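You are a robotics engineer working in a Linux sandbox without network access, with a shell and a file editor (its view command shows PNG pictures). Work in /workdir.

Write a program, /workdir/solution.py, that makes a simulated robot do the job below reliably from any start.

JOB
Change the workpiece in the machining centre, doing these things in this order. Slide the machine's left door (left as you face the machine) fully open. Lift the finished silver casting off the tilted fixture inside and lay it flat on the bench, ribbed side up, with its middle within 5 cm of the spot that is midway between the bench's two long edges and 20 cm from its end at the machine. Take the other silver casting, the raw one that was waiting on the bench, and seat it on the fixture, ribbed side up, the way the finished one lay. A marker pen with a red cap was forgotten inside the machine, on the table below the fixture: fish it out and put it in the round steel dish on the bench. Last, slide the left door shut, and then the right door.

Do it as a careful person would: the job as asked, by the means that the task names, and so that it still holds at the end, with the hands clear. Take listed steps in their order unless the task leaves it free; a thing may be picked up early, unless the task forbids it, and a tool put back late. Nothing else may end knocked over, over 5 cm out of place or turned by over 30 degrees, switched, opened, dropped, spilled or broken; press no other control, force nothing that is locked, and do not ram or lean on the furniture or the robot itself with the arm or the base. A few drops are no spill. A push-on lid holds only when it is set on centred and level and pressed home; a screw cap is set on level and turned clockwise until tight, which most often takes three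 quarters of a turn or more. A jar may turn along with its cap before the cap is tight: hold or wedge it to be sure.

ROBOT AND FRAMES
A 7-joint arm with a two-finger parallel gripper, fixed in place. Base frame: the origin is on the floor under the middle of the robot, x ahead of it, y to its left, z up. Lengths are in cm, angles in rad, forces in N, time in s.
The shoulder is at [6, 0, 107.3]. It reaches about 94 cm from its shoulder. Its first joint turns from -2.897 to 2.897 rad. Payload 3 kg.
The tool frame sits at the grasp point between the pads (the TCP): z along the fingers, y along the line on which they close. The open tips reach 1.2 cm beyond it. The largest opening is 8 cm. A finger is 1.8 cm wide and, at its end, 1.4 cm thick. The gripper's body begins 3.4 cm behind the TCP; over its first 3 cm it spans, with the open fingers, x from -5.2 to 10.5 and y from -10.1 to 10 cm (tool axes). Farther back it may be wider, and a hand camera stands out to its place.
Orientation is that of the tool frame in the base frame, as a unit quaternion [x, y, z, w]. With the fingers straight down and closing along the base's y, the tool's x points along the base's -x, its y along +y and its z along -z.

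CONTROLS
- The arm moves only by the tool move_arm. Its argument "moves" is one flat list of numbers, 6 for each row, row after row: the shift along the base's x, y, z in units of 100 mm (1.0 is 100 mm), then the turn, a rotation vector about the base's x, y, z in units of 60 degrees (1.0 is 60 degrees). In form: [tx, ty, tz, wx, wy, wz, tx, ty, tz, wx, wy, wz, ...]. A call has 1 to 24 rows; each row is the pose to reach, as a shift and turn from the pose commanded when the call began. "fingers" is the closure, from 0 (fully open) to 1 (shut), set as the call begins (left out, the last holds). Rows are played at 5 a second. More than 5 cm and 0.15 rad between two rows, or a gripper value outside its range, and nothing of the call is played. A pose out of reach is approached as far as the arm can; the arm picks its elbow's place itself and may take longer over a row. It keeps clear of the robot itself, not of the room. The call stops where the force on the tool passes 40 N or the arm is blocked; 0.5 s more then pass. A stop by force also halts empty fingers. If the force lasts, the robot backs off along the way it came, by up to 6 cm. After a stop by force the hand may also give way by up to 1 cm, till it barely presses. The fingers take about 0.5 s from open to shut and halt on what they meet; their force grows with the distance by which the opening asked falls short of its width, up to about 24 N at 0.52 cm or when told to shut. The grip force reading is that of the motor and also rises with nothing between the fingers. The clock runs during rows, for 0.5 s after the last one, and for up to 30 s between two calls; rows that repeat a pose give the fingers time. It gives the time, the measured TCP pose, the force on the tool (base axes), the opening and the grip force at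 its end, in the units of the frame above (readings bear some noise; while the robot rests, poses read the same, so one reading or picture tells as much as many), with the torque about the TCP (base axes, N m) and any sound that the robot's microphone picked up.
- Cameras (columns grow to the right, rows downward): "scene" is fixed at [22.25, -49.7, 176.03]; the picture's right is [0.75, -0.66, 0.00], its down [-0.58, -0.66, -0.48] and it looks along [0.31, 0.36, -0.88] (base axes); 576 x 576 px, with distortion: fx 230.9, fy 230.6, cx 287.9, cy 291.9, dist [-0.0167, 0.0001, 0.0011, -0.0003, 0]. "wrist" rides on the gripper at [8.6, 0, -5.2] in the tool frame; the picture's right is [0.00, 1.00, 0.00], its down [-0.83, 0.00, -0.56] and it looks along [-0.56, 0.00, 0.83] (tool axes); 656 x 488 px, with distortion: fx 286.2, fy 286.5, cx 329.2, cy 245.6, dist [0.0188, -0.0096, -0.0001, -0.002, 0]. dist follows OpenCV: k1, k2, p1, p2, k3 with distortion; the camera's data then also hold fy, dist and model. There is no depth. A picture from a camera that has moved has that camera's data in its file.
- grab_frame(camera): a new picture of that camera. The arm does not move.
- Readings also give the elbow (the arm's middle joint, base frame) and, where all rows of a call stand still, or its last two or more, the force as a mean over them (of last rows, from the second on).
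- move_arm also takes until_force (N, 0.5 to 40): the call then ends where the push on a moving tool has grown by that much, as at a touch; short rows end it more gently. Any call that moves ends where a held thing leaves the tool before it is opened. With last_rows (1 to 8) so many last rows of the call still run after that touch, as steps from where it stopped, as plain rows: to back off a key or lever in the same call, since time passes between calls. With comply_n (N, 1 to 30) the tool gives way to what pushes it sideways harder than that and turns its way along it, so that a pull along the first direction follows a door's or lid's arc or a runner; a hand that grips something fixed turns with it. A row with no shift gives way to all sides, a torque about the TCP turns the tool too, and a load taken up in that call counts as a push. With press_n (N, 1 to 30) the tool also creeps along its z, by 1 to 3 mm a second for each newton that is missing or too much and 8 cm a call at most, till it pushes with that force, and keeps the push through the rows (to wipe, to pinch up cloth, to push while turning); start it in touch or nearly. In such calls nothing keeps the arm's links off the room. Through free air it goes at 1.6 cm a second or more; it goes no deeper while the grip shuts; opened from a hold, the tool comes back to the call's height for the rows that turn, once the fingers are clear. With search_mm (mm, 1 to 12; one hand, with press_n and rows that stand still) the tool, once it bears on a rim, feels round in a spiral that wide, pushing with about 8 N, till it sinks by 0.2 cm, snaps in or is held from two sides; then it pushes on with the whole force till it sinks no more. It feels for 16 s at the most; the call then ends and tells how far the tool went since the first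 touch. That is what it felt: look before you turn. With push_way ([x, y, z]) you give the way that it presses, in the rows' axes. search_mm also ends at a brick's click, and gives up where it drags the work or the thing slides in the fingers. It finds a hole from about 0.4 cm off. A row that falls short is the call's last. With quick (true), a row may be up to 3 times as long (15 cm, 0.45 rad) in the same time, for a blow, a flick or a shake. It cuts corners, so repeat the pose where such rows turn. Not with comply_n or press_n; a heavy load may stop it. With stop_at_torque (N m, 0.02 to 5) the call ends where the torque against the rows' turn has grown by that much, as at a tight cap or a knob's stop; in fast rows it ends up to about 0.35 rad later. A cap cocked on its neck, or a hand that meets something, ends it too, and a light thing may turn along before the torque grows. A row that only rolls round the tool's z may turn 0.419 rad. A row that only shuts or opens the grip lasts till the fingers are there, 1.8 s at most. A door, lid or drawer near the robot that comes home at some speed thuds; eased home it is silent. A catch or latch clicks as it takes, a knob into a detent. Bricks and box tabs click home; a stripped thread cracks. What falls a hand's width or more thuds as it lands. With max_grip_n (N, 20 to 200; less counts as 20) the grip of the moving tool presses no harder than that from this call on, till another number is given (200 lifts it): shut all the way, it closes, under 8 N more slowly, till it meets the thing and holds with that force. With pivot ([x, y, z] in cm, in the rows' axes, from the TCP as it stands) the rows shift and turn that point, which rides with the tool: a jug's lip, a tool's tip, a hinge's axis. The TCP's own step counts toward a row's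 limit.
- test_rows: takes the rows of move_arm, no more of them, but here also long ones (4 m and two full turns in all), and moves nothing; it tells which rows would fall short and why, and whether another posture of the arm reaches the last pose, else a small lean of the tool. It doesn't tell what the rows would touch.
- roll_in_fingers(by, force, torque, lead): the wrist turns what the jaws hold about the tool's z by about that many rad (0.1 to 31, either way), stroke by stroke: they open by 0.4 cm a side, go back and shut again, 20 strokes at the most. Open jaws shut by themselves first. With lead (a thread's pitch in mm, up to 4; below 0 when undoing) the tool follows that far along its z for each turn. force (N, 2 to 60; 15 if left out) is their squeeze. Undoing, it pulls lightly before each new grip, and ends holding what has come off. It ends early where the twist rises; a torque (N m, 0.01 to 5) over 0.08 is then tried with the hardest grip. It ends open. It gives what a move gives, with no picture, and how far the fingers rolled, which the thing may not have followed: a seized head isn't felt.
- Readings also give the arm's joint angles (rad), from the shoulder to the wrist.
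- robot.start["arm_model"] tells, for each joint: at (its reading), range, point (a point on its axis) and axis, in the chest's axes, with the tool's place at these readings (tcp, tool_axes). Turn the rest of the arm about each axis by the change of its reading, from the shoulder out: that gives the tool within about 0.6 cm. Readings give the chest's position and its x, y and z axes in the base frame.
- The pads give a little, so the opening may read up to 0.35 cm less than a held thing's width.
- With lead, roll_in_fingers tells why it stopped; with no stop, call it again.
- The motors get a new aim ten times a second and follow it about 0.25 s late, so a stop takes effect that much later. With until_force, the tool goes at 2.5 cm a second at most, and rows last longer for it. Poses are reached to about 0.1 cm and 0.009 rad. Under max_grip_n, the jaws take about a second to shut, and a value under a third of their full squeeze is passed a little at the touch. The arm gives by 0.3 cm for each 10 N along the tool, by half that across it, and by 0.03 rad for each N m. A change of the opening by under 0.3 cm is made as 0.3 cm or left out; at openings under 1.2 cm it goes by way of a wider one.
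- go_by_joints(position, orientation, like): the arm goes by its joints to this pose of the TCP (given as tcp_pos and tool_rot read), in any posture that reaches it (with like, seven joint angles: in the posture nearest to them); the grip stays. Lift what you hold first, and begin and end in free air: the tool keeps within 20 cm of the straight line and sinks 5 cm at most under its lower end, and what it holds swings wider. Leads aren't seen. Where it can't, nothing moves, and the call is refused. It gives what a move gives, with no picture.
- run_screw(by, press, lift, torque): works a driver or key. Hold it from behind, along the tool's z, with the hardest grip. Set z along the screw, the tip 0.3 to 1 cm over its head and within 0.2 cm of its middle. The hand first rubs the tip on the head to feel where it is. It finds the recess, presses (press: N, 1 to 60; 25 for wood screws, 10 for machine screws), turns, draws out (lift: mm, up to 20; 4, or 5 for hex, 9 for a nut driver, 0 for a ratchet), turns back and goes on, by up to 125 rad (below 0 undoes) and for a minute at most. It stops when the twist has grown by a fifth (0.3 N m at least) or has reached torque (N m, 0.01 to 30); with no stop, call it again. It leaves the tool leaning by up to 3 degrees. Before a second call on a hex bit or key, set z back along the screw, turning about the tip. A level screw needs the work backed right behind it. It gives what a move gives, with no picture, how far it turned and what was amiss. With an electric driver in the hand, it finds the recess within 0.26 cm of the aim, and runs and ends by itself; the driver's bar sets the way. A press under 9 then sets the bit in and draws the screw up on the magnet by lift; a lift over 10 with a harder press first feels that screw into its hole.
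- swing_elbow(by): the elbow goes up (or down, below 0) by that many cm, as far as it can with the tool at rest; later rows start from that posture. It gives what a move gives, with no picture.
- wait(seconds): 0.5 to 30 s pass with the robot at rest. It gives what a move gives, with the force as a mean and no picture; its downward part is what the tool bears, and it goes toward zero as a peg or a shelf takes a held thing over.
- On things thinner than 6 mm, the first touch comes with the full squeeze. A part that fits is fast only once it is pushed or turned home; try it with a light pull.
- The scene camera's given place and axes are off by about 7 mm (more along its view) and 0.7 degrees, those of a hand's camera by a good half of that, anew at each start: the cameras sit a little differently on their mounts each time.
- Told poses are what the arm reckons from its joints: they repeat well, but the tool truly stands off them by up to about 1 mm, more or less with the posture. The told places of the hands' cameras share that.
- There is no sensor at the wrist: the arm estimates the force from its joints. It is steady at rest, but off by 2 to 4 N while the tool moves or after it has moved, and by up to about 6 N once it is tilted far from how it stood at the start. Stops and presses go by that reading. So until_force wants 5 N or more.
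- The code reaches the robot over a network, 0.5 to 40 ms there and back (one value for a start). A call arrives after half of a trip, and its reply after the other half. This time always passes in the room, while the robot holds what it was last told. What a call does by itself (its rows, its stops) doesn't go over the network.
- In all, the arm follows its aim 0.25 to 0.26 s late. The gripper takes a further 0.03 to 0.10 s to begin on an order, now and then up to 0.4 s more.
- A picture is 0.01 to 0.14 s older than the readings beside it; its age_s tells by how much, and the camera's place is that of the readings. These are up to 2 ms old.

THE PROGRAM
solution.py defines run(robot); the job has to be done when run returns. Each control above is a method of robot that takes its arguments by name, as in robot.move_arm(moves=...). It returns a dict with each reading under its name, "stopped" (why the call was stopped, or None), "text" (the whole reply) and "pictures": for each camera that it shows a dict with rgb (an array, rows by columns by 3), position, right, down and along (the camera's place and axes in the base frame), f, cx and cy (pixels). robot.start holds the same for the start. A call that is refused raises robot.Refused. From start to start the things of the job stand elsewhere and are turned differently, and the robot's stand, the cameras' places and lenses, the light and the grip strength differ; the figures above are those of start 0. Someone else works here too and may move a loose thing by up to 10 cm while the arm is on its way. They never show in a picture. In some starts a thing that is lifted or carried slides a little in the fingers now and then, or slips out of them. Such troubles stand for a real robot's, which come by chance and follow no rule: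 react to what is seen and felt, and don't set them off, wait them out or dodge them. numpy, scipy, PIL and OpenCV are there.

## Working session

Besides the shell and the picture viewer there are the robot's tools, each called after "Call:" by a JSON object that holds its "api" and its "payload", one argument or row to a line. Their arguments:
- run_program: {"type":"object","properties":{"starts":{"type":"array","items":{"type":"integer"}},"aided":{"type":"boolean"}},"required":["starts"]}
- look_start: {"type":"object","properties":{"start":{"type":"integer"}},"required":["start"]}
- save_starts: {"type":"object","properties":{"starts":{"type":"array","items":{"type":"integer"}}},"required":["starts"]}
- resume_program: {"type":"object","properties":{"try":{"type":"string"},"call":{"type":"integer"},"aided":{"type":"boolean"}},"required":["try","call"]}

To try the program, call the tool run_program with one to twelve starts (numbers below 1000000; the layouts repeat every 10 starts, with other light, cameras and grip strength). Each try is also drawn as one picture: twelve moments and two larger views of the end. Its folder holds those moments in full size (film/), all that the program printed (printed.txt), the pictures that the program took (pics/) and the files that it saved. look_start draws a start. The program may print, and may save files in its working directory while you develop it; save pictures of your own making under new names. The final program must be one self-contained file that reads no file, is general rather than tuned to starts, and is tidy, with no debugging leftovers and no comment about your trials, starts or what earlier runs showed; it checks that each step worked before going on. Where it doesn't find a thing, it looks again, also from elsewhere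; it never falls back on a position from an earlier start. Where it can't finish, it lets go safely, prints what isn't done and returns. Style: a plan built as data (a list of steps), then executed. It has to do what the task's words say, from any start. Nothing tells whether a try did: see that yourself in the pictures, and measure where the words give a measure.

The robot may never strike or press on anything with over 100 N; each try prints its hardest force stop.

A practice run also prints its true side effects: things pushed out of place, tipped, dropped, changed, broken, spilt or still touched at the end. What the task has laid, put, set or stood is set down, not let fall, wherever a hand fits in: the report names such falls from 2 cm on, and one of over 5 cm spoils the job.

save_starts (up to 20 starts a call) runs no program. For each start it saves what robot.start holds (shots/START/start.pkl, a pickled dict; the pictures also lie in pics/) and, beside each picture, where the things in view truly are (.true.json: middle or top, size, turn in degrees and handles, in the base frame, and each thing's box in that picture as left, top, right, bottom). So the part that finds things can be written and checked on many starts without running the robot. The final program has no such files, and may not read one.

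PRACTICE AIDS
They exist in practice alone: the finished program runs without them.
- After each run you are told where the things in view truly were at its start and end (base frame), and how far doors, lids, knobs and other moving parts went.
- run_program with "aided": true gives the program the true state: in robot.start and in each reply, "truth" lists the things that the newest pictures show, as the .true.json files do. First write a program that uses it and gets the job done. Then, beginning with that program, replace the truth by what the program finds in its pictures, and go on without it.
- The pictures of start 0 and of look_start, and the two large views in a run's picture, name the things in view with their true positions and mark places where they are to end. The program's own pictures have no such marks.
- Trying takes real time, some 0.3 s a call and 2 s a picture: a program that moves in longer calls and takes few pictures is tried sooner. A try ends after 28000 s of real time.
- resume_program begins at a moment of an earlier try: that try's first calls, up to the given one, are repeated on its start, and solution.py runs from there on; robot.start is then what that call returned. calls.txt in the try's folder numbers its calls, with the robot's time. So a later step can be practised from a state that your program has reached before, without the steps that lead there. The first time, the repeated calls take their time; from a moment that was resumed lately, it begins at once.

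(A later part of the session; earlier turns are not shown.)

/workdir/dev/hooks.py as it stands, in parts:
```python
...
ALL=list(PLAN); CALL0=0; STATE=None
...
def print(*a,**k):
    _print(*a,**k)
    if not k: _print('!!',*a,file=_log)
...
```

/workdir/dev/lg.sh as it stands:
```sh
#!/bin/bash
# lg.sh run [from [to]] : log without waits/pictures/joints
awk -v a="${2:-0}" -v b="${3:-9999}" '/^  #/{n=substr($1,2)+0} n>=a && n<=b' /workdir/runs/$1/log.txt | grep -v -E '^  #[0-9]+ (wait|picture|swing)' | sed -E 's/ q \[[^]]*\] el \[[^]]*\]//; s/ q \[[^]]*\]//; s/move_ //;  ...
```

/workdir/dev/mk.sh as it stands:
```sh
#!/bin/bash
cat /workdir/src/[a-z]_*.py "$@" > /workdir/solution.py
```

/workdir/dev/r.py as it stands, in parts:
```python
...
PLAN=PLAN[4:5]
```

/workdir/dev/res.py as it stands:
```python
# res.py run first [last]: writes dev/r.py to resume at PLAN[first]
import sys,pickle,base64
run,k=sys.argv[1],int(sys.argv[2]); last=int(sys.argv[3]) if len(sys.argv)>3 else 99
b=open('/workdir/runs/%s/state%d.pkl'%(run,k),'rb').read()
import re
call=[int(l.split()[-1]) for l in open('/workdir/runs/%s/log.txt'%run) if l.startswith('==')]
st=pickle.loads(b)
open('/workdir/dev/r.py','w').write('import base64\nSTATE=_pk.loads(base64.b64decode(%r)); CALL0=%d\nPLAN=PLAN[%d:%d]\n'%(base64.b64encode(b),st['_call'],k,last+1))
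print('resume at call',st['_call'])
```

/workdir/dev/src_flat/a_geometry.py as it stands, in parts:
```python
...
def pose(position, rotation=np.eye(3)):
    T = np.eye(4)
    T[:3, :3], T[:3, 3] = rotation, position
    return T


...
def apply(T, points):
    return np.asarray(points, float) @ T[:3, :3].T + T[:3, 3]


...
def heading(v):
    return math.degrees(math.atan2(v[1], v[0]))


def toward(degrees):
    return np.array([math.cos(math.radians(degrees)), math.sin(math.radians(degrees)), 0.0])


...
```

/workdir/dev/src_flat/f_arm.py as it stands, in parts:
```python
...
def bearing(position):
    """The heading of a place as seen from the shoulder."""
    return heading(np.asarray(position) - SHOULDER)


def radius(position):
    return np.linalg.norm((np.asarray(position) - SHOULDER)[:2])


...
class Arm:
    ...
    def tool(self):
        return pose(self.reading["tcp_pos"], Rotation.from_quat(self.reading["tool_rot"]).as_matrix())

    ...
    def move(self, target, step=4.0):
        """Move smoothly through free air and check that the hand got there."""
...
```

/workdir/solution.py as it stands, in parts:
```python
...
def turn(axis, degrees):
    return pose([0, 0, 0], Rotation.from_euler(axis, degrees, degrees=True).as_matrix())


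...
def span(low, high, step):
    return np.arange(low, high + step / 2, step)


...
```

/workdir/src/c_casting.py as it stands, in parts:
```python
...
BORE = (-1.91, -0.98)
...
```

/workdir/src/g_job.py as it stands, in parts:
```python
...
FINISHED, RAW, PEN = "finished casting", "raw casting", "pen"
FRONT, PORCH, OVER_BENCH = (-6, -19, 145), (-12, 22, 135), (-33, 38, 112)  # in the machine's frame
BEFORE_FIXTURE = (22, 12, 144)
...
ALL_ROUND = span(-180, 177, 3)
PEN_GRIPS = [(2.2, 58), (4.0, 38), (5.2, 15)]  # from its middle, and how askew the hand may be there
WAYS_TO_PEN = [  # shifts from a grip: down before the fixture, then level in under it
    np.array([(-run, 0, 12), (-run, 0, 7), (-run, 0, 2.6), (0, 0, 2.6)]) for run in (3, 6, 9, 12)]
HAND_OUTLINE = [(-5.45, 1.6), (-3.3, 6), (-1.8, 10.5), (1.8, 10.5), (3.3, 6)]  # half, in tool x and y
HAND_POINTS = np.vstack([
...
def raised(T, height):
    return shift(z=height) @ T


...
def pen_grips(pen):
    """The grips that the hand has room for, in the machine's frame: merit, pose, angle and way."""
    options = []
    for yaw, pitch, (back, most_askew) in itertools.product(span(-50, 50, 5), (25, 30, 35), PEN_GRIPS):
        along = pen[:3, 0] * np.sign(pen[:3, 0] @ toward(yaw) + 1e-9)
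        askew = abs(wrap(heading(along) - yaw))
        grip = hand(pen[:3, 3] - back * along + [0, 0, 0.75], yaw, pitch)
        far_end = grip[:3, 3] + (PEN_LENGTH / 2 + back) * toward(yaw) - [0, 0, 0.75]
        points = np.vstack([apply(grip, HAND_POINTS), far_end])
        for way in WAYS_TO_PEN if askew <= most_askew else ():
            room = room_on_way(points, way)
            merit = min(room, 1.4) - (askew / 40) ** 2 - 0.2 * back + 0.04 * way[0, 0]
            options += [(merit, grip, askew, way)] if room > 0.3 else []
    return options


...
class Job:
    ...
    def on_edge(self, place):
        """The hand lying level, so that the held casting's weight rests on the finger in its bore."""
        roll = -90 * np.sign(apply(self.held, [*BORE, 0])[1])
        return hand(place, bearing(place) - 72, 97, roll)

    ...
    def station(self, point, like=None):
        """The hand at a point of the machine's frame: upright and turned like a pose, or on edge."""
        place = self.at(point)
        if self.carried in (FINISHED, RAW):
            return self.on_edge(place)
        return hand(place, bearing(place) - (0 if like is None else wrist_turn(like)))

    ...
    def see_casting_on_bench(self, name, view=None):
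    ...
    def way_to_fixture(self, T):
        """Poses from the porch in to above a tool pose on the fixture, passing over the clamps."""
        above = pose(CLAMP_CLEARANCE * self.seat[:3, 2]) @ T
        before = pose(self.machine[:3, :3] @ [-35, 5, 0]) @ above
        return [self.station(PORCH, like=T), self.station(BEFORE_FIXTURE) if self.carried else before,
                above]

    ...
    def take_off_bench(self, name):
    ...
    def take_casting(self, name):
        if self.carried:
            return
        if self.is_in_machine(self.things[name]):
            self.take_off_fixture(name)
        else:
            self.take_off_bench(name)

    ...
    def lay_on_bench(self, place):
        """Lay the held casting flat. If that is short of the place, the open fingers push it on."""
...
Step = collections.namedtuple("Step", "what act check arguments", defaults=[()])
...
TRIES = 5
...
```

```bash
cd /workdir; cat src/b_vision.py src/c_casting.py src/d_machine.py src/e_bench.py
```

```text
# -------------------------------------------------------------------- vision
# A shape is an array of points on a thing's edges: x, y, z and the edge's direction.

def circle(x, y, z, radius, spacing):
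    a = np.linspace(0, 2 * math.pi, max(8, round(2 * math.pi * radius / spacing)), endpoint=False)
    cos, sin = np.cos(a), np.sin(a)
    return np.c_[x + radius * cos, y + radius * sin, z + 0 * a, -sin, cos, 0 * a]


def line(a, b, spacing):
    a, b = np.array(a, float), np.array(b, float)
    count = max(1, round(np.linalg.norm(b - a) / spacing))
    t = (np.arange(count)[:, None] + 0.5) / count
    return np.c_[a + t * (b - a), np.tile(unit(b - a), (count, 1))]


class View:
    """A picture with its camera."""

    def __init__(self, picture, jaws=None):
        self.rgb = np.asarray(picture["rgb"], np.float32)
        self.grey = np.log(self.rgb.mean(axis=2) + 12)
        axes = np.column_stack([picture[k] for k in ("right", "down", "along")])
        self.told = pose(picture["position"], Rotation.from_matrix(axes).as_matrix())
        self.place = self.told
        self.focal = np.array([picture["f"], picture.get("fy", picture["f"])])
        self.middle = np.array([picture["cx"], picture["cy"]])
        self.dist = np.array(picture.get("dist", [0] * 5), float)
        self.free = np.zeros(self.grey.shape, np.uint8)
        self.free[3:-3, 3:-3] = 1
        if jaws is not None:
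            self.hide_fingers(jaws)
        self.fields = {}

    def hide_fingers(self, jaws):
        for side in (-1, 1):
            outline = [(jaws * 14 - 22, 334), (jaws * 14 + 62, 334), (jaws * 25 + 135, 488),
                       (jaws * 22, 488), (jaws * 14 - 18, 420)]
            corners = [(self.middle[0] + side * x, y) for x, y in outline]
            cv2.fillPoly(self.free, [np.int32(corners)], 0)

    def corrected(self, mount_error):
        self.place = self.told @ twist(mount_error)
        return self

    def project(self, points):
        c = (points - self.place[:3, 3]) @ self.place[:3, :3]
        depth = np.maximum(c[..., 2], 1e-3)
        x, y = np.clip(c[..., 0] / depth, -2, 2), np.clip(c[..., 1] / depth, -2, 2)
        k1, k2, p1, p2, k3 = self.dist
        r = x * x + y * y
        g = 1 + r * (k1 + r * (k2 + r * k3))
        return self.middle + self.focal * np.stack(
            [x * g + 2 * p1 * x * y + p2 * (r + 2 * x * x),
             y * g + p1 * (r + 2 * y * y) + 2 * p2 * x * y], axis=-1)

    def cast(self, pixel, height):
        """The point at a height that a pixel shows, leaving distortion aside."""
        ray = self.place[:3, :3] @ np.append((pixel - self.middle) / self.focal, 1)
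        return self.place[:3, 3] + ray * (height - self.place[2, 3]) / min(ray[2], -1e-3)

    def scale(self, point):
        """Pixels per cm at a point."""
        return self.focal[0] / np.linalg.norm(point - self.place[:3, 3])

    @staticmethod
    def sample(image, pixels):
        at = pixels.reshape(-1, 2).astype(np.float32)
        rows = np.pad(at, ((0, -len(at) % 1024), (0, 0))).reshape(-1, 1024, 2)
        values = cv2.remap(image, rows, None, cv2.INTER_LINEAR).reshape(rows.size // 2, -1)
        return values[:len(at)].reshape(pixels.shape[:-1] + image.shape[2:])

    def sees(self, pixels):
        return self.sample(self.free, pixels) > 0

    def thinned(self, T, shape):
        """Those of a shape's points that spread evenly over the picture."""
        pixels = self.project(apply(T, shape[:, :3]))
        seen = self.sees(pixels) | (not self.sees(pixels).any())
        return shape[seen][np.unique(pixels[seen] // 12, axis=0, return_index=True)[1]]

    def edges_at(self, poses, shape):
        """Where a shape's edge points fall in the picture, and their normals there."""
        R, t = poses[..., :3, :3], poses[..., None, :3, 3]
        points = shape[:, :3] @ np.swapaxes(R, -1, -2) + t
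        tangents = shape[:, 3:] @ np.swapaxes(R, -1, -2)
        pixels = self.project(points)
        along = self.project(points + 0.02 * tangents) - pixels + 1e-9
        return pixels, unit(along[..., ::-1] * [1, -1])

    def edge_field(self, blur):
        """Strength and doubled direction of the edges, so that their sign does not count."""
        if blur not in self.fields:
            smooth = cv2.GaussianBlur(self.grey, (0, 0), max(0.7, blur / 2))
            gx, gy = (cv2.Sobel(smooth, -1, dx, 1 - dx, scale=1 / 8) for dx in (1, 0))
            norm = gx * gx + gy * gy + (0.03 / max(1, blur / 2)) ** 2
            field = np.dstack([gx * gx - gy * gy, 2 * gx * gy]) / norm[..., None]
            self.fields[blur] = cv2.GaussianBlur(field * self.free[..., None], (0, 0), blur)
        return self.fields[blur]

    def match(self, poses, shape, blur):
        """How well the picture's edges bear out the shape at each pose (up to 1)."""
        scores = []
        for some in np.array_split(poses, 1 + len(poses) * len(shape) // 200000):
            pixels, n = self.edges_at(some, shape)
            field = self.sample(self.edge_field(blur), pixels)
            agree = (field[..., 0] * (n[..., 0] ** 2 - n[..., 1] ** 2)
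                     + field[..., 1] * 2 * n[..., 0] * n[..., 1])
            scores.append(agree.mean(axis=1))
        return np.concatenate(scores)

    def measure(self, T, shape, reach):
        """The nearest clear edge, within reach pixels, for each of the shape's points."""
        pixels, n = self.edges_at(T, shape)
        seen = self.sees(pixels)
        steps = span(-reach - 1, reach + 1, 0.5)
        across = pixels[:, None] + steps[:, None] * n[:, None]
        along = (n[:, ::-1] * [1, -1])[:, None]
        profile = sum(self.sample(self.grey, across + k * along) for k in (-1, 0, 1)) / 3
        slope = np.abs(profile[:, 2:] - profile[:, :-2])
        peak = (slope[:, 1:-1] >= slope[:, :-2]) & (slope[:, 1:-1] > slope[:, 2:])
        merit = np.sqrt(slope[:, 1:-1]) * peak * np.exp(-(steps[2:-2] / reach) ** 2)
        best, i = merit.argmax(axis=1) + 1, np.arange(len(pixels))
        left, top, right = slope[i, best - 1], slope[i, best], slope[i, best + 1]
        offset = steps[best + 1] + 0.25 * (right - left) / np.maximum(2 * top - left - right, 1e-6)
        found = seen & (merit.max(axis=1) > 0) & (top > 0.035)
        return shape[found, :3], (pixels + offset[:, None] * n)[found], n[found], seen.sum()

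    def misfit(self, T, measured):
        points, pixels, normals, _ = measured
        return ((self.project(apply(T, points)) - pixels) * normals).sum(axis=1)

    def share(self, T, measured, tolerance):
        """The share of the points in view that lie on an edge."""
        return (np.abs(self.misfit(T, measured)) < tolerance).sum() / max(measured[3], 1)


def peaks(scores, count):
    """Indices of the best local maxima of a grid of scores."""
    tops = np.flatnonzero(scores == maximum_filter(scores, 5))
    return tops[np.argsort(-scores.ravel()[tops])[:count]]


def away_from(poses, others):
    """Which of the poses lie well away from all the others."""
    return np.all([np.linalg.norm(poses[:, :3, 3] - T[:3, 3], axis=1) > 12 for T in others], axis=0)


def fit_pose(view, shape, T, reaches):
    """Draw a pose onto the picture's edges. Returns it and the share of points that fit."""
    for reach in reaches:
        measured = view.measure(T, shape, reach)
        if len(measured[0]) < 40:
            return T, 0.0
        step = least_squares(lambda s: view.misfit(T @ twist(s), measured), np.zeros(6),
                             loss="cauchy", f_scale=reach / 4, x_scale=[1, 1, 1, 0.1, 0.1, 0.1])
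        T = T @ twist(step.x)
    return T, view.share(T, measured, reach / 3)


# --------------------------------------------------------------- the casting
# Its frame lies at the middle of its bounding box, with z out of the ribbed side.

HALF_THICKNESS = 1.5
BORE = (-1.91, -0.98)
OUTLINE = np.array([
    (-2.36, 16.16), (-0.34, 16.16), (0.66, 12.03), (8.39, 6.01), (13.44, 4.88), (17.89, -2.76),
    (17.87, -6.44), (14.95, -8.42), (8.07, -9.96), (8.07, -13.93), (3.6, -16.25), (-0.86, -16.25),
    (-2.65, -12.58), (-8.69, -7.59), (-13.75, -4.96), (-17.86, -4.55)])
BOLT_HOLES = [
    (-1.23, 14.82), (-0.02, 10.83), (4.09, 7.83), (7.9, 4.75), (12.59, 3.73), (16.6, -4.35),
    (14.9, -7.04), (7.0, -9.27), (6.7, -13.17), (3.11, -10.79), (-1.52, -11.81), (-7.74, -6.71),
    (-15.87, -3.61), (-11.36, 2.0), (-6.43, 8.81), (8.91, -3.96)]
BORE_RINGS = [(3.9, 1.45), (5.01, 1.48), (7.89, 1.08), (8.41, 0.88)]  # radius, z
CUPS = [  # x, y, z, radii
    (12.31, -0.96, 1.26, (2.78, 3.3)), (1.08, -14.02, 1.31, (1.02, 1.64)),
    (-0.71, -10.48, 0.65, (0.53, 1.02))]
SPOKES = 17.25 + 45 * np.arange(8)
RIBS = [  # from, to, z, half width
    ((6.0, -5.16), (15.5, -4.97), 1.03, 0.27), ((6.0, -7.02), (13.5, -7.31), 0.42, 0.15),
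    ((4.15, -8.31), (5.03, -14.31), 0.84, 0.15),
    *[(BORE + 5.3 * toward(a)[:2], BORE + 7.2 * toward(a)[:2], 0.62, 0.15)
      for a in SPOKES]]
POCKETS = [(*(BORE + 6.45 * toward(a)[:2]), 1.55) for a in SPOKES + 22.5]  # between the spokes


def wall_edges(a, b, z, offsets, spacing):
    a, b = np.append(a, z), np.append(b, z)
    normal = np.cross([0, 0, 1.0], unit(b - a))
    return [line(a + d * normal, b + d * normal, spacing) for d in offsets]


def casting_shape(spacing):
    parts = [circle(*BORE, z, r, spacing) for r, z in BORE_RINGS]
    parts += [circle(x, y, 1.24, r, spacing * 0.6) for x, y in BOLT_HOLES for r in (0.34, 0.91)]
    parts += [circle(x, y, z, r, spacing) for x, y, z, radii in CUPS for r in radii]
    for a, b in zip(OUTLINE, np.roll(OUTLINE, -1, axis=0)):
        parts += wall_edges(a, b, 1.21, (0, -0.65), spacing)
    for a, b, z, half in RIBS:
        parts += wall_edges(a, b, z, (-half, half), spacing)
    return np.vstack(parts)


CASTING = casting_shape(0.45)
CASTING_SPARSE = CASTING[::4]
BORE_ONLY = np.vstack([circle(0, 0, z, r, 1.5) for r, z in BORE_RINGS])
FROM_BORE = shift(-BORE[0], -BORE[1])
RIM = np.vstack([line((*a, 0), (*b, 0), 1.0)[:, :3]
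                 for a, b in zip(OUTLINE, np.roll(OUTLINE, -1, axis=0))])


def settle_casting(view, T):
    """Fit the casting from a pose that is within a few millimetres."""
    pixels = view.scale(T[:3, 3])
    return fit_pose(view, CASTING, T, [max(2.0, k * pixels) for k in (0.35, 0.25, 0.15, 0.12)])


def best_casting(view, poses, expected, blur):
    """Climb from the poses that the picture bears out best, and fit the casting from the top."""
    shape, chance = view.thinned(expected, CASTING), np.random.default_rng(0)
    for blur in np.maximum(blur / np.array([1, 1.5, 2, 3]), 1.0):
        best = poses[np.argsort(-view.match(poses, shape, blur))[:30]]
        spread = blur / view.scale(expected[:3, 3]) * np.repeat([0.75, 0.1], 3)
        poses = combine(best, [np.eye(4), *map(twist, chance.normal(size=(80, 6)) * spread)])
    best = poses[np.argsort(-view.match(poses, shape, blur))[:4]]
    return max((settle_casting(view, T) for T in best), key=lambda fit: fit[1])


def search_casting(view, middle, reach, tilt, yaws, others=()):
    """The casting within reach of a place: first its bore, then its turn. Returns pose and score."""
    lean = turn("x", tilt)
    area = span(-reach, reach, 0.6)
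    places = pose(middle) @ shifts(area, area, [apply(lean, [*BORE, 0])[2]])
    slopes = np.arange(yaws[0] + 10, yaws[-1], 20) if tilt else [0]
    scores = np.max([view.match(places @ turn("z", a) @ lean, BORE_ONLY, 1.5) for a in slopes], 0)
    bores = places[peaks((scores * away_from(places, others)).reshape(len(area), -1), 8)]
    poses = combine(bores, turns("z", yaws), lean @ FROM_BORE)
    found = []
    for T in poses[np.argsort(-view.match(poses, CASTING_SPARSE, 1.5))[:5]]:
        near = span(-0.6, 0.6, 0.3)
        close = combine(pose(T[:3, 3]), shifts(near, near), turns("z", span(-2, 2, 1)),
                        pose([0, 0, 0], T[:3, :3]))
        scores = view.match(close, CASTING, 0.7)
        found.append((close[scores.argmax()], scores.max()))
    return max(found, key=lambda fit: fit[1])


def casting_near(view, T, reach):
    """The casting within about reach cm of a pose, and twice as many degrees."""
    near, tilts = span(-reach, reach, reach / 4), span(-2 * reach, 2 * reach, 2 * reach)
    poses = combine(T, shifts(near, near, near[::2]), turns("z", tilts), turns("x", tilts))
    return best_casting(view, poses, T, reach / 6 * view.scale(T[:3, 3]))


def casting_in_fingers(view, tool, held):
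    """The casting in the grip, where it may have swung, sunk or slid along its ring."""
    swings = combine(turns("y", span(-24, 24, 3)),
                     shifts(span(-0.4, 0.4, 0.2), [0], span(-0.3, 1.2, 0.3)))
    along_ring = combine(inverse(FROM_BORE), turns("z", span(-15, 15, 2)), FROM_BORE)
    poses = combine(tool, swings, held, along_ring)
    below_camera = ((view.place[:3, 3] - poses[:, :3, 3]) * poses[:, :3, 2]).sum(axis=1) > 4
    return best_casting(view, poses[below_camera], tool @ held, 6.0)

# --------------------------------------------------------------- the machine
# Its frame lies on the floor, midway between the handles of the shut doors,
# with x into the machine and y to the left.

SEAT_TILT = 35.0
SEAT = shift(49.2, 8.05, 125.5) @ turn("z", -90) @ turn("x", SEAT_TILT)
MOUNT_SPREAD = np.array([0.5, 0.5, 0.5, 0.007, 0.007, 0.007])
LEFT, RIGHT = 1, -1
SHUT, OPEN = 0.0, 44.8
HANDLE_RADIUS = 1.1
DOOR_EDGES = [(4.4, -5.8), (4.7, -3.8), (5.6, 9.1)]  # about the handle, y away from the other door
TABLE_TOP = 92.0
PLATE = shift(36.9, 6.0, 100.5) @ turn("y", -SEAT_TILT)
OBSTACLES = [  # boxes: frame, lowest corner, highest corner
    (PLATE, (0, -29, -3), (60, 29, 0)),  # the fixture's plate
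    (PLATE, (1.5, -9.5, 0), (12, 1.5, 21)),  # its front clamp
    (np.eye(4), (24.8, -50, 80), (90, 50, TABLE_TOP - 0.6)),  # the table, by its front ledge
    (np.eye(4), (5, -50, 70), (24.8, 50, 86)),  # the way cover
    (np.eye(4), (12.5, -60, 80), (90, -22.8, 134)),  # the rotary drive
    (np.eye(4), (27.2, 36, 80), (90, 60, 134))]  # its tailstock


def machine_under(casting):
    """The machine's frame, given the casting on its fixture."""
    return flat([*casting[:2, 3], 0], heading(casting[:3, 0]) + 90) @ shift(*-SEAT[:2, 3])


def survey(views, machine):
    """Fit the machine's frame and the hand camera's mount to views of the seated casting."""
    def unpack(x):
        for view in views:
            view.corrected(x[:6] * MOUNT_SPREAD)
        askew = twist(np.r_[0, 0, x[6] * 0.05, x[7:9] * 0.003, 0])
        return pose([x[9], x[10], 0]) @ machine @ turn("z", x[11]) @ SEAT @ askew

    def misfit(x):
        casting = unpack(x)
        errors = np.concatenate([view.misfit(casting, m) for view, m in zip(views, measured)])
        return np.r_[np.sign(errors) * np.sqrt(np.log1p((errors / 0.5) ** 2)) / 3, x[:9]]

    x, fits = np.zeros(12), [casting_near(view, machine @ SEAT, 2.5)[0] for view in views]
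    for _ in range(3):
        measured = [view.measure(T, CASTING, 2.0) for view, T in zip(views, fits)]
        x = least_squares(misfit, x).x
        fits = [unpack(x)] * len(views)
    quality = min(view.share(fits[0], m, 0.7) for view, m in zip(views, measured))
    return machine_under(fits[0]), x[:6] * MOUNT_SPREAD, quality


def handle_y(side, slid):
    return side * (6.0 + slid)


def find_door(view, machine, side):
    """How far a door is slid open, and how well the picture bears that out."""
    flank = HANDLE_RADIUS * toward(heading(machine[:3, :3].T @ view.place[:3, 2]) + 90)[:2]
    uprights = [flank, -flank, *[(x, side * y) for x, y in DOOR_EDGES]]
    shape = np.vstack([line((*xy, 121), (*xy, 137), 0.5) for xy in uprights])
    slides = span(SHUT - 1.5, OPEN + 1.5, 0.05)
    scores = view.match(combine(machine, shifts([0], handle_y(side, slides))), shape, 1.5)
    return slides[scores.argmax()], scores.max()


def room_in_machine(points):
    """The least distance from points, given in the machine's frame, to what stands inside it."""
    room = np.inf
    for frame, low, high in OBSTACLES:
        local = apply(inverse(frame), points)
        beyond = np.maximum(np.subtract(low, local), np.subtract(local, high))
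        distance = np.linalg.norm(np.maximum(beyond, 0), axis=1) + np.minimum(beyond.max(axis=1), 0)
        room = min(room, distance.min())
    return room


# ------------------------------------------------- the bench, the dish, the pen
# The bench's frame lies on its top, at the middle of its end at the machine, with x off that end.

BENCH_TOP, BENCH_WIDTH = 72.0, 76.0
BENCH_FROM_MACHINE = shift(-13.0, 66.0, BENCH_TOP)  # the middle of the area searched for it
SPOT = np.array([-20.0, 0.0, HALF_THICKNESS])
DISH_RADIUS, DISH_HEIGHT = 7.45, 4.2
DISH = np.vstack([circle(0, 0, DISH_HEIGHT, DISH_RADIUS, 0.8), circle(0, 0, 1.2, 6.45, 1.6)])
ON_SWARF = (0, 0, DISH_HEIGHT + 0.4)  # where a pen lies on what is in the dish
PEN_LENGTH, PEN_RADIUS, END_RADIUS = 13.5, 0.9, 0.84
CAP_MIDDLE = 4.35  # a pen's frame lies at its middle, with x toward its cap


def patch(along, across):
    return np.array(list(itertools.product(along, across)))


CAP, BARREL = span(2.3, 6.4, 0.82), span(-5.6, 1.5, 1.18)
PEN_PATCHES = [  # 0 for red or 1 for white, weight, places along and across the pen
    (0, 1.0, patch([*CAP, -6.4], (-0.55, 0, 0.55))),
    (0, -0.5, patch(CAP, (-1.35, 1.35))),
    (0, -0.5, patch((-7.2, -5.6, 1.5, 7.2), (-0.4, 0, 0.4))),
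    (1, 0.4, patch(BARREL, (-0.55, 0, 0.55))),
    (1, -0.4, patch(BARREL, (-1.35, 1.35)))]


def find_bench(view, guess):
    """The bench's frame from its end and its two long edges, and the weakest one's score."""
    half = BENCH_WIDTH / 2
    edges = [line((0, -half, 0), (0, half, 0), 2.5), line((0, -half, 0), (-50, -half, 0), 1.7),
             line((0, half, 0), (-50, half, 0), 1.7)]
    for reach, angle, blur in ((16, 8, 3.0), (1.6, 1.0, 1.0)):
        near = span(-reach, reach, reach / 16)
        poses = combine(guess, shifts(near, near), turns("z", span(-angle, angle, angle / 5)))
        guess = poses[view.match(poses, np.vstack(edges), blur).argmax()]
    return guess, min(view.match(guess[None], edge, 1.0)[0] for edge in edges)


def dish_near(view, T):
    """The dish within a centimetre of a pose, and its score."""
    near = span(-1, 1, 0.1)
    poses = combine(T, shifts(near, near))
    scores = view.match(poses, DISH, max(0.7, 0.1 * view.scale(T[:3, 3])))
    return poses[scores.argmax()], scores.max()


def find_dish(view, bench, castings):
    """The dish anywhere on the bench's nearer half, and its score."""
    xs, ys = span(-70, 0, 0.5), span(-BENCH_WIDTH / 2, BENCH_WIDTH / 2, 0.5)
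    poses = combine(bench, shifts(xs, ys))
    scores = (view.match(poses, DISH, 2.0) * away_from(poses, castings)).reshape(len(xs), len(ys))
    return max((dish_near(view, T) for T in poses[peaks(scores, 4)]), key=lambda fit: fit[1])


def room_beside(casting, others, dish):
    """The least distance on the bench from a casting to other castings and to the dish."""
    outline = np.float32(apply(casting, RIM)[:, :2])
    points = [(p, 0.0) for T in others for p in apply(T, RIM[::2])] + [(dish[:3, 3], DISH_RADIUS)]
    return min(-cv2.pointPolygonTest(outline, tuple(p[:2]), True) - r for p, r in points)


def pen_colours(view):
    """How red and how white each pixel is."""
    rgb = cv2.GaussianBlur(view.rgb, (0, 0), 0.8)
    red = (rgb[..., 0] - rgb[..., 1:].max(axis=2)) / (rgb[..., 0] + 15)
    return np.clip(red * 2.5 - 0.25, 0, 1), np.log(rgb.min(axis=2) + 12)


def best_pen(view, poses):
    """The one of the poses at which the picture looks most like the pen, and its score."""
    colours = pen_colours(view)
    middle, along = poses[:, None, :3, 3], poses[:, None, :3, 0]
    across = unit(np.cross(along, middle - view.place[:3, 3]))
    scores = np.zeros((2, len(poses)))
    for colour, weight, places in PEN_PATCHES:
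        pixels = view.project(middle + places[:, :1] * along + places[:, 1:] * across)
        pixels = np.clip(pixels, 0, np.array(view.grey.shape[::-1]) - 1)
        scores[colour] += weight * view.sample(colours[colour], pixels).mean(axis=1)
    total = scores[0] + np.minimum(scores[1], scores[0])
    return poses[total.argmax()], total.max()


def find_pen(view, height):
    """The pen lying level at a height, from the red patches in a picture."""
    red = np.uint8(pen_colours(view)[0] > 0.5) * view.free
    _, _, stats, middles = cv2.connectedComponentsWithStats(red)
    caps = [view.cast(p, height) for p in middles[1:][stats[1:, cv2.CC_STAT_AREA] > 20]]
    if not caps:
        return None, 0.0
    near = span(-1, 1, 0.5)
    T, _ = best_pen(view, combine([pose(cap) for cap in caps], shifts(near, near),
                                  turns("z", span(0, 355, 5)), shift(-CAP_MIDDLE)))
    near = span(-0.6, 0.6, 0.1)
    return best_pen(view, combine(T, shifts(near, near), turns("z", span(-6, 6, 1))))


def pen_in_fingers(view, tool, held):
    """The pen in the grip, which may have swung or slid, from the red end that faces the camera."""
    expected = tool @ held
    axis = expected[:3, 0] * np.sign(expected[:3, 0] @ view.place[:3, 2])
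    red = np.uint8(pen_colours(view)[0] > 0.5)
    red[:, np.abs(np.arange(red.shape[1]) - view.middle[0]) > 130] = 0
    _, size, _, pixel = cv2.minMaxLoc(cv2.distanceTransform(red, cv2.DIST_L2, 5))
    if size < 15 or axis @ unit(tool[:3, 3] - view.place[:3, 3]) < 0.96:
        return expected
    end = apply(view.place, np.append(pixel - view.middle, view.focal[0]) * END_RADIUS / size)
    pinch = expected[:3, 3] + axis * (axis @ (tool - expected)[:3, 3])
    along = unit(pinch - end + axis * max(0, 3 - axis @ (pinch - end)))
    swing = Rotation.from_rotvec(np.cross(axis, along)).as_matrix()
    return pose(end + PEN_LENGTH / 2 * along, swing @ expected[:3, :3])
```

```bash
cd /workdir; ls runs/037_start13/ | grep -v '^w' ; grep '^==' runs/037_start13/log.txt; tail -12 runs/037_start13/calls.txt; python3 dev/res.py 037_start13 10
```

```text
calls.txt
film
film.png
log.txt
pics
printed.txt
solution.py
state10.pkl
state11.pkl
state8.pkl
state9.pkl
== shove | call 76
== shove | call 132
== shove | call 142
== shove | call 152
152 354.4 s wait
153 358.4 s move_arm
154 362.3 s move_arm
155 363.3 s wait
156 363.4 s grab_frame
157 365.4 s move_arm
158 369.4 s move_arm
159 373.3 s move_arm
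160 376.7 s move_arm
161 381.2 s move_arm
162 383.1 s move_arm
163 384.1 s wait
resume at call 142
```

```bash
cd /workdir/dev; python3 res.py 037_start13 11; cat > e18.py <<'E'

def retake(job):
    arm=job.arm
    arm.move(pose(-2*toward(bearing(arm.tool[:3,3])))@arm.tool); arm.move(raised(arm.tool,14))
    T=job.see_casting_on_bench(RAW); print('r_bore',radius(apply(T,[*BORE,0])),heading(T[:3,0]))
    job.take_off_bench(RAW); print('taken at',job.vacated[:3,3]); job.lay_on_bench(np.array([19.,78.,73.5]))
s=Step('retake',retake,lambda j:True); ALL.append(s); PLAN=[s]; TRIES=1
E
./mk.sh hooks.py r.py e18.py
```

```text
resume at call 152
```

Call:
{"api": "resume_program", "payload": {
  "try": "037_start13",
  "call": 152,
  "aided": true
}}

```text
start 13: the program ran to its end; ended at 467 s after 49 calls; force stops 2, the hardest at 40 N; side effects: usb stick was pushed out of place; picture: runs/038_start13/film.png
truly, at the start (base frame, cm): left machine door middle [62.4, 13.1, 145.3], slid to 0.0 (shut 0.0, open 44.8); timing cover casting middle [78.7, -30.8, 125.5], turned -135.0 degrees; robot bench top [36.4, 112.1, 72.0], turned -135.0 degrees; raw timing cover middle [21.9, 80.5, 73.5], turned 52.0 degrees; fixture seat top [79.3, -31.5, 124.3], turned -135.0 degrees; marker pen middle [59.4, -22.8, 92.9], turned 93.0 degrees; chip dish middle [47.4, 41.7, 74.1], turned -135.0 degrees; right machine door middle [-8.3, -57.6, 145.3], slid to 44.8 (shut 0.0, open 44.8)
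truly, at the end (base frame, cm): left machine door middle [94.1, 44.8, 145.3], slid to 44.8 (shut 0.0, open 44.8); timing cover casting middle [60.1, 67.7, 73.5], turned -137.0 degrees; robot bench top [36.4, 112.1, 72.0], turned -135.0 degrees; raw timing cover middle [19.0, 78.1, 73.5], turned -89.0 degrees; fixture seat top [79.3, -31.5, 124.3], turned -135.0 degrees; marker pen middle [59.4, -22.8, 92.9], turned 93.0 degrees; chip dish middle [47.4, 41.7, 74.1], turned -135.0 degrees; right machine door middle [-8.3, -57.6, 145.3], slid to 44.8 (shut 0.0, open 44.8); memory stick middle [15.1, 105.7, 72.4], turned -25.0 degrees; plug gauge middle [7.1, 114.6, 77.7], turned -45.0 degrees
truly, parts that move: left machine door slides from 0 (shut) to 448 (open) mm: 0 at the start, 0 to 448 on the way, 448 at the end; right machine door slides from 0 (shut) to 448 (open) mm: 448 at the start, 448 to 448 on the way, 448 at the end
r_bore 89.11760046594304 -95.03212075863276
taken at [17.91 77.71 73.51]
The job is done.
```

```bash
cd /workdir; dev/lg.sh 038_start13 | head -60
```

```text
== retake | call 152
 #1 t=355.9 [12.08 65.99 73.92] F [-0.9 0.4 -1.6] w 0.0 0.1 
 #2 t=358.1 [12.12 65.92 87.94] F [-1.2 1.0 -0.8] w 0.0 0.1 
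 #3 t=362.0 [14.4 68.3 96.57] F [-0.4 0.3 -0.1] w 0.0 0.0 
 #4 t=366.0 [16.65 70.43 105.2] F [-1.1 -0.9 -0.6] w 0.0 0.0 
 > search_casting T[19.37 86.04 73.5 ] yaw -95.0 tilt 0.0 | 0.57
 > casting_near T[19.45 86.23 73.35] yaw -95.0 tilt 0.2 | 0.79
!! r_bore 89.11760046594304 -95.03212075863276
 #7 t=369.7 [17.01 70.56 105.62] F [0.8 0.5 -0.3] w 0.0 0.1 
 > search_casting T[19.37 86.04 73.5 ] yaw -95.0 tilt 0.0 | 0.59
 > casting_near T[19.43 86.19 73.4 ] yaw -95.1 tilt 0.4 | 0.80
 #10 t=372.9 [17.0 70.57 105.6] F [0.8 0.5 -0.3] w 0.0 0.0 
 #11 t=376.9 [17.21 76.23 94.27] F [0.7 -0.2 1.6] w 0.0 0.0 
 #12 t=380.8 [17.55 81.81 83.02] F [-1.7 -0.3 0.0] w 0.0 0.0 
 > casting_near T[19.47 86.16 73.48] yaw -94.9 tilt 0.1 | 0.75
 #15 t=387.7 [17.42 81.89 74.94] F [-1.8 0.5 -0.4] w 0.0 0.0 
 truth: raw timing cover [17.9 77.8 73.5] -94.0 0
 #16 t=391.4 [16.22 72.91 75.56] F [1.0 7.2 8.8] w 0.0 0.1 
 #17 t=393.2 [16.29 73.5 74.9] F [-1.9 -4.0 -0.4] w 0.0 0.0 
 #18 t=395.3 [16.32 73.59 84.99] F [0.2 0.6 -1.8] w 0.0 0.1 
 #19 t=399.3 [16.69 72.1 95.33] F [0.2 0.4 0.0] w 0.0 0.1 
 #20 t=403.2 [16.99 70.61 105.6] F [0.0 0.8 1.5] w 0.0 0.1 
 > search_casting T[18.07 77.9 73.5 ] yaw -94.0 tilt 0.0 | 0.53
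 > casting_near T[17.99 77.78 73.44] yaw -94.2 tilt 0.4 | 0.81
 #23 t=406.7 [16.98 70.61 105.6] F [-0.3 0.1 0.9] w 2.58 0.1 
 #24 t=410.7 [16.35 75.46 83.34] F [-0.7 0.3 -0.5] w 2.58 0.0 
 > casting_near T[17.93 77.7 73.49] yaw -94.1 tilt 0.2 | 0.75
 #27 t=415.0 [16.38 75.24 77.26] F [0.5 0.4 -0.5] w 2.58 0.0 
 > casting_near T[17.91 77.71 73.51] yaw -94.1 tilt 0.1 | 0.76
 #30 t=418.5 [16.34 75.28 76.79] F [0.2 0.7 -0.2] w 2.58 0.0 
 #31 t=423.3 [16.33 75.35 74.38] F [-0.1 -0.5 0.6] w 2.58 0.0 row 21: the force on the tool changed b 
 #32 t=424.6 [16.3 75.27 74.4] F [0.1 0.8 -0.1] w 1.29 24.3 
 truth: raw timing cover [17.7 77.7 77.2] -93.0 1
 #33 t=429.0 [16.24 75.24 78.17] F [-0.2 -0.1 -13.5] w 1.29 24.1 
 > casting_in_fingers T[17.76 77.65 77.23] yaw -93.0 tilt 0.8 | 0.72
 held: tcp in casting [ 2.5 -1.39 0.91] [-0.29 0.21 -1.11]
 truth: raw timing cover [17.7 77.8 84.3] -93.0 1
 #36 t=432.9 [16.25 75.27 85.23] F [-1.6 0.5 -12.0] w 1.29 24.0 
 truth: raw timing cover [16.0 78.2 92.5] -49.0 48
 #37 t=437.1 [16.3 75.31 93.57] F [-0.3 -0.1 -12.2] w 1.29 23.8 
 truth: raw timing cover [17.2 76.6 99.5] 145.0 97
 #38 t=441.4 [16.22 75.28 102.05] F [-4.2 -0.9 -11.7] w 1.29 23.4 
!! taken at [17.91 77.71 73.51]
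 > landing T[19. 78. 73.5] yaw -89.5 tilt 0.0
 truth: raw timing cover [18.7 76.7 99.4] 145.0 97
 #39 t=443.1 [17.63 75.41 101.92] F [-5.1 -1.3 -11.4] w 1.29 23.9 
 truth: raw timing cover [17.3 78.2 92.1] -48.0 49
 #40 t=447.3 [17.57 75.43 93.25] F [-2.5 -0.6 -10.7] w 1.29 23.8 
 truth: raw timing cover [19.0 78.0 83.5] -89.0 0
 #41 t=451.4 [17.69 75.47 84.41] F [-0.5 -0.4 -12.6] w 1.29 23.9 
 > casting_in_fingers T[19.09 77.95 83.53] yaw -89.3 tilt 0.5 | 0.69
 held: tcp in casting [ 2.46 -1.42 0.89] [-0.37 0.59 -1.27]
 > landing T[19. 78. 73.5] yaw -89.5 tilt 0.0
 #44 t=455.1 [17.64 75.53 84.37] F [-1.7 2.1 -12.5] w 1.29 24.0 
 truth: raw timing cover [18.9 78.1 76.0] -90.0 0
 #45 t=457.2 [17.52 75.53 76.94] F [0.2 0.1 -12.8] w 1.29 23.9 
 truth: raw timing cover [19.0 78.2 73.5] -89.0 0
 #46 t=461.0 [17.65 75.58 74.47] F [-1.1 -3.2 1.1] w 1.29 23.8 
 #47 t=462.7 [17.65 75.6 74.48] F [-2.3 0.0 -0.5] w 2.58 0.0 
 #48 t=464.7 [17.65 75.56 76.81] F [-1.9 0.4 -0.1] w 2.58 0.1 
```

```bash
cd /workdir; grep -l "truth: chip dish" runs/*/log.txt; grep -B3 -A2 "truth: chip dish" runs/*/log.txt | cut -c1-170 | head -40; awk 'length>100{print FILENAME": "FNR": "length}' src/*.py
```

```text
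runs/012_start0/log.txt
runs/016_start1/log.txt
runs/020_start13/log.txt
runs/029_start19/log.txt
runs/029_start8/log.txt
runs/012_start0/log.txt-  #53 move_ t=81.2 [45.22, 15.28, 134.94] F [0.7, 1.3, -11.8] w 1.19 q [ 0.55 -0.34 -0.13  1.71 -0.04  1.77 -2.7 ] el [  4.  -2. 140.]  
runs/012_start0/log.txt-    > landing T[60.75 61.03 73.5 ] yaw -151.9 tilt 0.0 | 1
runs/012_start0/log.txt-      truth: timing cover casting [24.0, 12.8, 58.4] 34.0 107
runs/012_start0/log.txt:      truth: chip dish [45.9, 34.2, 76.9] -107.0 41
runs/012_start0/log.txt-  #54 move_ t=83.2 [43.14, 29.8, 122.37] F [0.7, 0.6, 1.6] w 0.0 q [ 0.55 -0.27  0.11  1.97  0.03  1.44 -1.8 ] el [  5.   1. 140.] stopped in row 
runs/012_start0/log.txt-!! Trouble with 'lay the finished casting on the bench': stopped in row 6: the held thing left the tool; the commanded pose is now the measured on
runs/012_start0/log.txt-    > landing T[60.75 61.03 73.5 ] yaw -151.9 tilt 0.0 | 1
runs/012_start0/log.txt-      truth: timing cover casting [28.2, 4.3, 5.2] 154.0 13
runs/012_start0/log.txt:      truth: chip dish [46.5, 36.1, 74.1] -107.0 0
runs/012_start0/log.txt-  #55 move_ t=85.0 [41.65, 41.41, 112.05] F [1.7, 0.3, 0.4] w 0.0 q [ 0.58 -0.04  0.27  1.99  0.01  1.19 -1.08] el [ 10.   6. 139.]  heard: thud, 
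runs/012_start0/log.txt-  #56 swing t=85.8 [41.66, 41.41, 112.0] F [1.1, -0.1, 1.0] w 0.0 q [ 0.58 -0.04  0.27  1.99  0.01  1.19 -1.08] el [ 10.   6. 139.]  
--
runs/016_start1/log.txt-      truth: marker pen [46.5, 35.1, 78.4] -45.0 3
runs/016_start1/log.txt-  #161 move_ t=311.0 [45.78, 35.94, 79.31] F [1.0, 0.3, 0.4] w 1.57 33.0 q [ 1.3  0.5 -0.4  2.2 -0.4  0.5  2.1]  
runs/016_start1/log.txt-      truth: marker pen [46.5, 35.1, 76.5] -45.0 5
runs/016_start1/log.txt:      truth: chip dish [47.3, 34.7, 74.2] -135.0 1
runs/016_start1/log.txt-  #162 move_ t=312.5 [45.82, 35.95, 77.49] F [2.3, -0.3, 5.7] w 1.57 32.9 q [ 1.4  0.6 -0.5  2.2 -0.3  0.4  2. ]  
runs/016_start1/log.txt-      truth: marker pen [46.1, 34.6, 76.0] -50.0 12
--
runs/020_start13/log.txt-  #58 move_ t=118.7 [45.3, 22.26, 135.06] F [-2.1, -0.2, -12.3] w 1.29 24.8 q [ 0.7 -0.3 -0.2  1.6 -0.1  1.8 -2.6] el [-23. -22. 140.]  
runs/020_start13/log.txt-    > landing T[55.64 64.48 73.5 ] yaw -129.0 tilt 0.0
runs/020_start13/log.txt-      truth: timing cover casting [44.8, 48.5, 77.2] -110.0 12
runs/020_start13/log.txt:      truth: chip dish [47.0, 41.6, 74.9] -138.0 12
runs/020_start13/log.txt-  #59 move_ t=123.2 [41.7, 48.52, 112.01] F [-1.6, 0.0, -0.8] w 0.0 18.7 q [ 0.8  0.1  0.1  1.8 -0.   1.2 -1.4] el [-26.  -9. 138.] row 19: the h
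runs/020_start13/log.txt-!! Trouble with 'lay the finished casting on the bench': stopped in row 19: the held thing left the tool; the commanded pose is now the measured 
runs/020_start13/log.txt-      truth: timing cover casting [44.3, 49.4, 76.8] -111.0 14
runs/020_start13/log.txt:      truth: chip dish [46.9, 41.8, 75.0] -137.0 14
runs/020_start13/log.txt-  #60 wait t=124.3 [41.71, 48.47, 111.99] F [-0.6, 0.1, -1.5] w 0.0 19.0 q [ 0.8  0.1  0.1  1.8 -0.   1.2 -1.4] el [-26.  -9. 138.]  
runs/020_start13/log.txt-  #61 move_ t=128.0 [36.49, 39.53, 105.07] F [-1.3, 0.6, 0.5] w 0.0 19.3 q [ 0.8 -0.2  0.1  2.4  0.   0.8 -0. ] el [-25. -19. 140.]  
--
runs/020_start13/log.txt-  #81 move_ t=162.3 [42.04, 47.67, 77.74] F [-1.1, 0.2, 0.8] w 2.58 0.1 q [ 0.8  0.7  0.2  1.9 -0.5  0.7 -1.3] el [-25.   4. 127.] row 21: the fo
runs/020_start13/log.txt-  #82 move_ t=163.6 [42.01, 47.66, 77.76] F [-2.2, 0.4, 0.7] w 1.29 24.2 q [ 0.8  0.7  0.2  1.9 -0.5  0.7 -1.3] el [-25.   4. 127.]  
runs/020_start13/log.txt-      truth: timing cover casting [43.8, 50.0, 80.5] -110.0 14
runs/020_start13/log.txt:      truth: chip dish [47.4, 41.4, 74.1] -135.0 0
runs/020_start13/log.txt-  #83 move_ t=168.0 [41.6, 48.24, 81.49] F [-0.8, 0.8, -12.3] w 1.29 24.0 q [ 0.8  0.6  0.2  1.9 -0.5  0.8 -1.3] el [-25.   3. 129.]  
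runs/020_start13/log.txt-  #84 wait t=169.0 [41.6, 48.24, 81.48] F [-0.8, 0.9, -12.3] w 1.29 23.3 q [ 0.8  0.6  0.2  1.9 -0.5  0.8 -1.3] el [-25.   3. 129.]  
--
runs/029_start19/log.txt-      truth: raw timing cover [33.0, 44.2, 112.9] -109.0 2
runs/029_start19/log.txt-  #90 move_ t=188.9 [30.78, 42.25, 114.1] F [-2.6, 0.3, -12.8] w 1.3 21.1 q [ 0.8 -0.2  0.2  2.1  0.   1.2 -1.7] el [-31. -16. 140.]  
runs/029_start19/log.txt-      truth: raw timing cover [37.8, 7.6, 46.0] 58.0 72
src/c_casting.py: 71: 101
src/f_arm.py: 83: 102
src/g_job.py: 17: 101
src/g_job.py: 20: 102
src/g_job.py: 66: 103
src/g_job.py: 111: 102
src/g_job.py: 119: 101
src/g_job.py: 353: 102
```

```bash
cd /workdir; python3 - <<'E'
import re
def sub(f,a,b):
    s=open(f).read(); assert s.count(a)==1,(f,a,s.count(a)); open(f,'w').write(s.replace(a,b))
sub('src/c_casting.py','"""The casting within reach of a place: first its bore, then its turn. Returns pose and score."""','"""The casting within reach of a place, found by its bore and then its turn, and a score."""')
sub('src/f_arm.py','''        return pose(self.reading["tcp_pos"], Rotation.from_quat(self.reading["tool_rot"]).as_matrix())''','''        rotation = Rotation.from_quat(self.reading["tool_rot"])
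        return pose(self.reading["tcp_pos"], rotation.as_matrix())''')
g='src/g_job.py'
sub(g,'# from its middle, and how askew the hand may be there','# how far off its middle, how askew at most')
sub(g,'  # half, in tool x and y','  # half, in tool axes')
sub(g,'''    for yaw, pitch, (back, most_askew) in itertools.product(span(-50, 50, 5), (25, 30, 35), PEN_GRIPS):
''','''    yaws, pitches = span(-50, 50, 5), (25, 30, 35)
    for yaw, pitch, (back, most_askew) in itertools.product(yaws, pitches, PEN_GRIPS):
''')
sub(g,'''"""The hand lying level, so that the held casting's weight rests on the finger in its bore."""''','''"""The hand lying level, so that the held casting hangs on the finger in its bore."""''')
sub(g,'''"""The hand at a point of the machine's frame: upright and turned like a pose, or on edge."""''','''"""The hand at a point of the machine's frame: upright, turned like a pose, or on edge."""''')
sub(g,'''        return [self.station(PORCH, like=T), self.station(BEFORE_FIXTURE) if self.carried else before,
                above]''','''        if self.carried:
            before = self.station(BEFORE_FIXTURE)
        return [self.station(PORCH, like=T), before, above]''')
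E
awk 'length>100{print FILENAME": "FNR": "length}' src/*.py; cd dev; ./mk.sh hooks.py; python3 -m pyflakes ../solution.py 2>/dev/null | head; cat sum.sh
```

```text
#!/bin/bash
# sum.sh run-prefix : troubles, slides and truth changes
for d in /workdir/runs/$1_start*; do echo "--- $(basename $d) grip $(grep -m1 -oE 'w 1\.[23][0-9]* [0-9.]+' $d/log.txt)"; grep -E '^!!|sound|heard' $d/log.txt | cut -c1-170; grep -E 'held:|==' $d/log.txt | awk '/==/{if(s)print "   z:",s; s=""} /held/{gsub(/[][]/," "); s=s" "$7"/"$10}END{if(s)print "   z:",s}'; done
```

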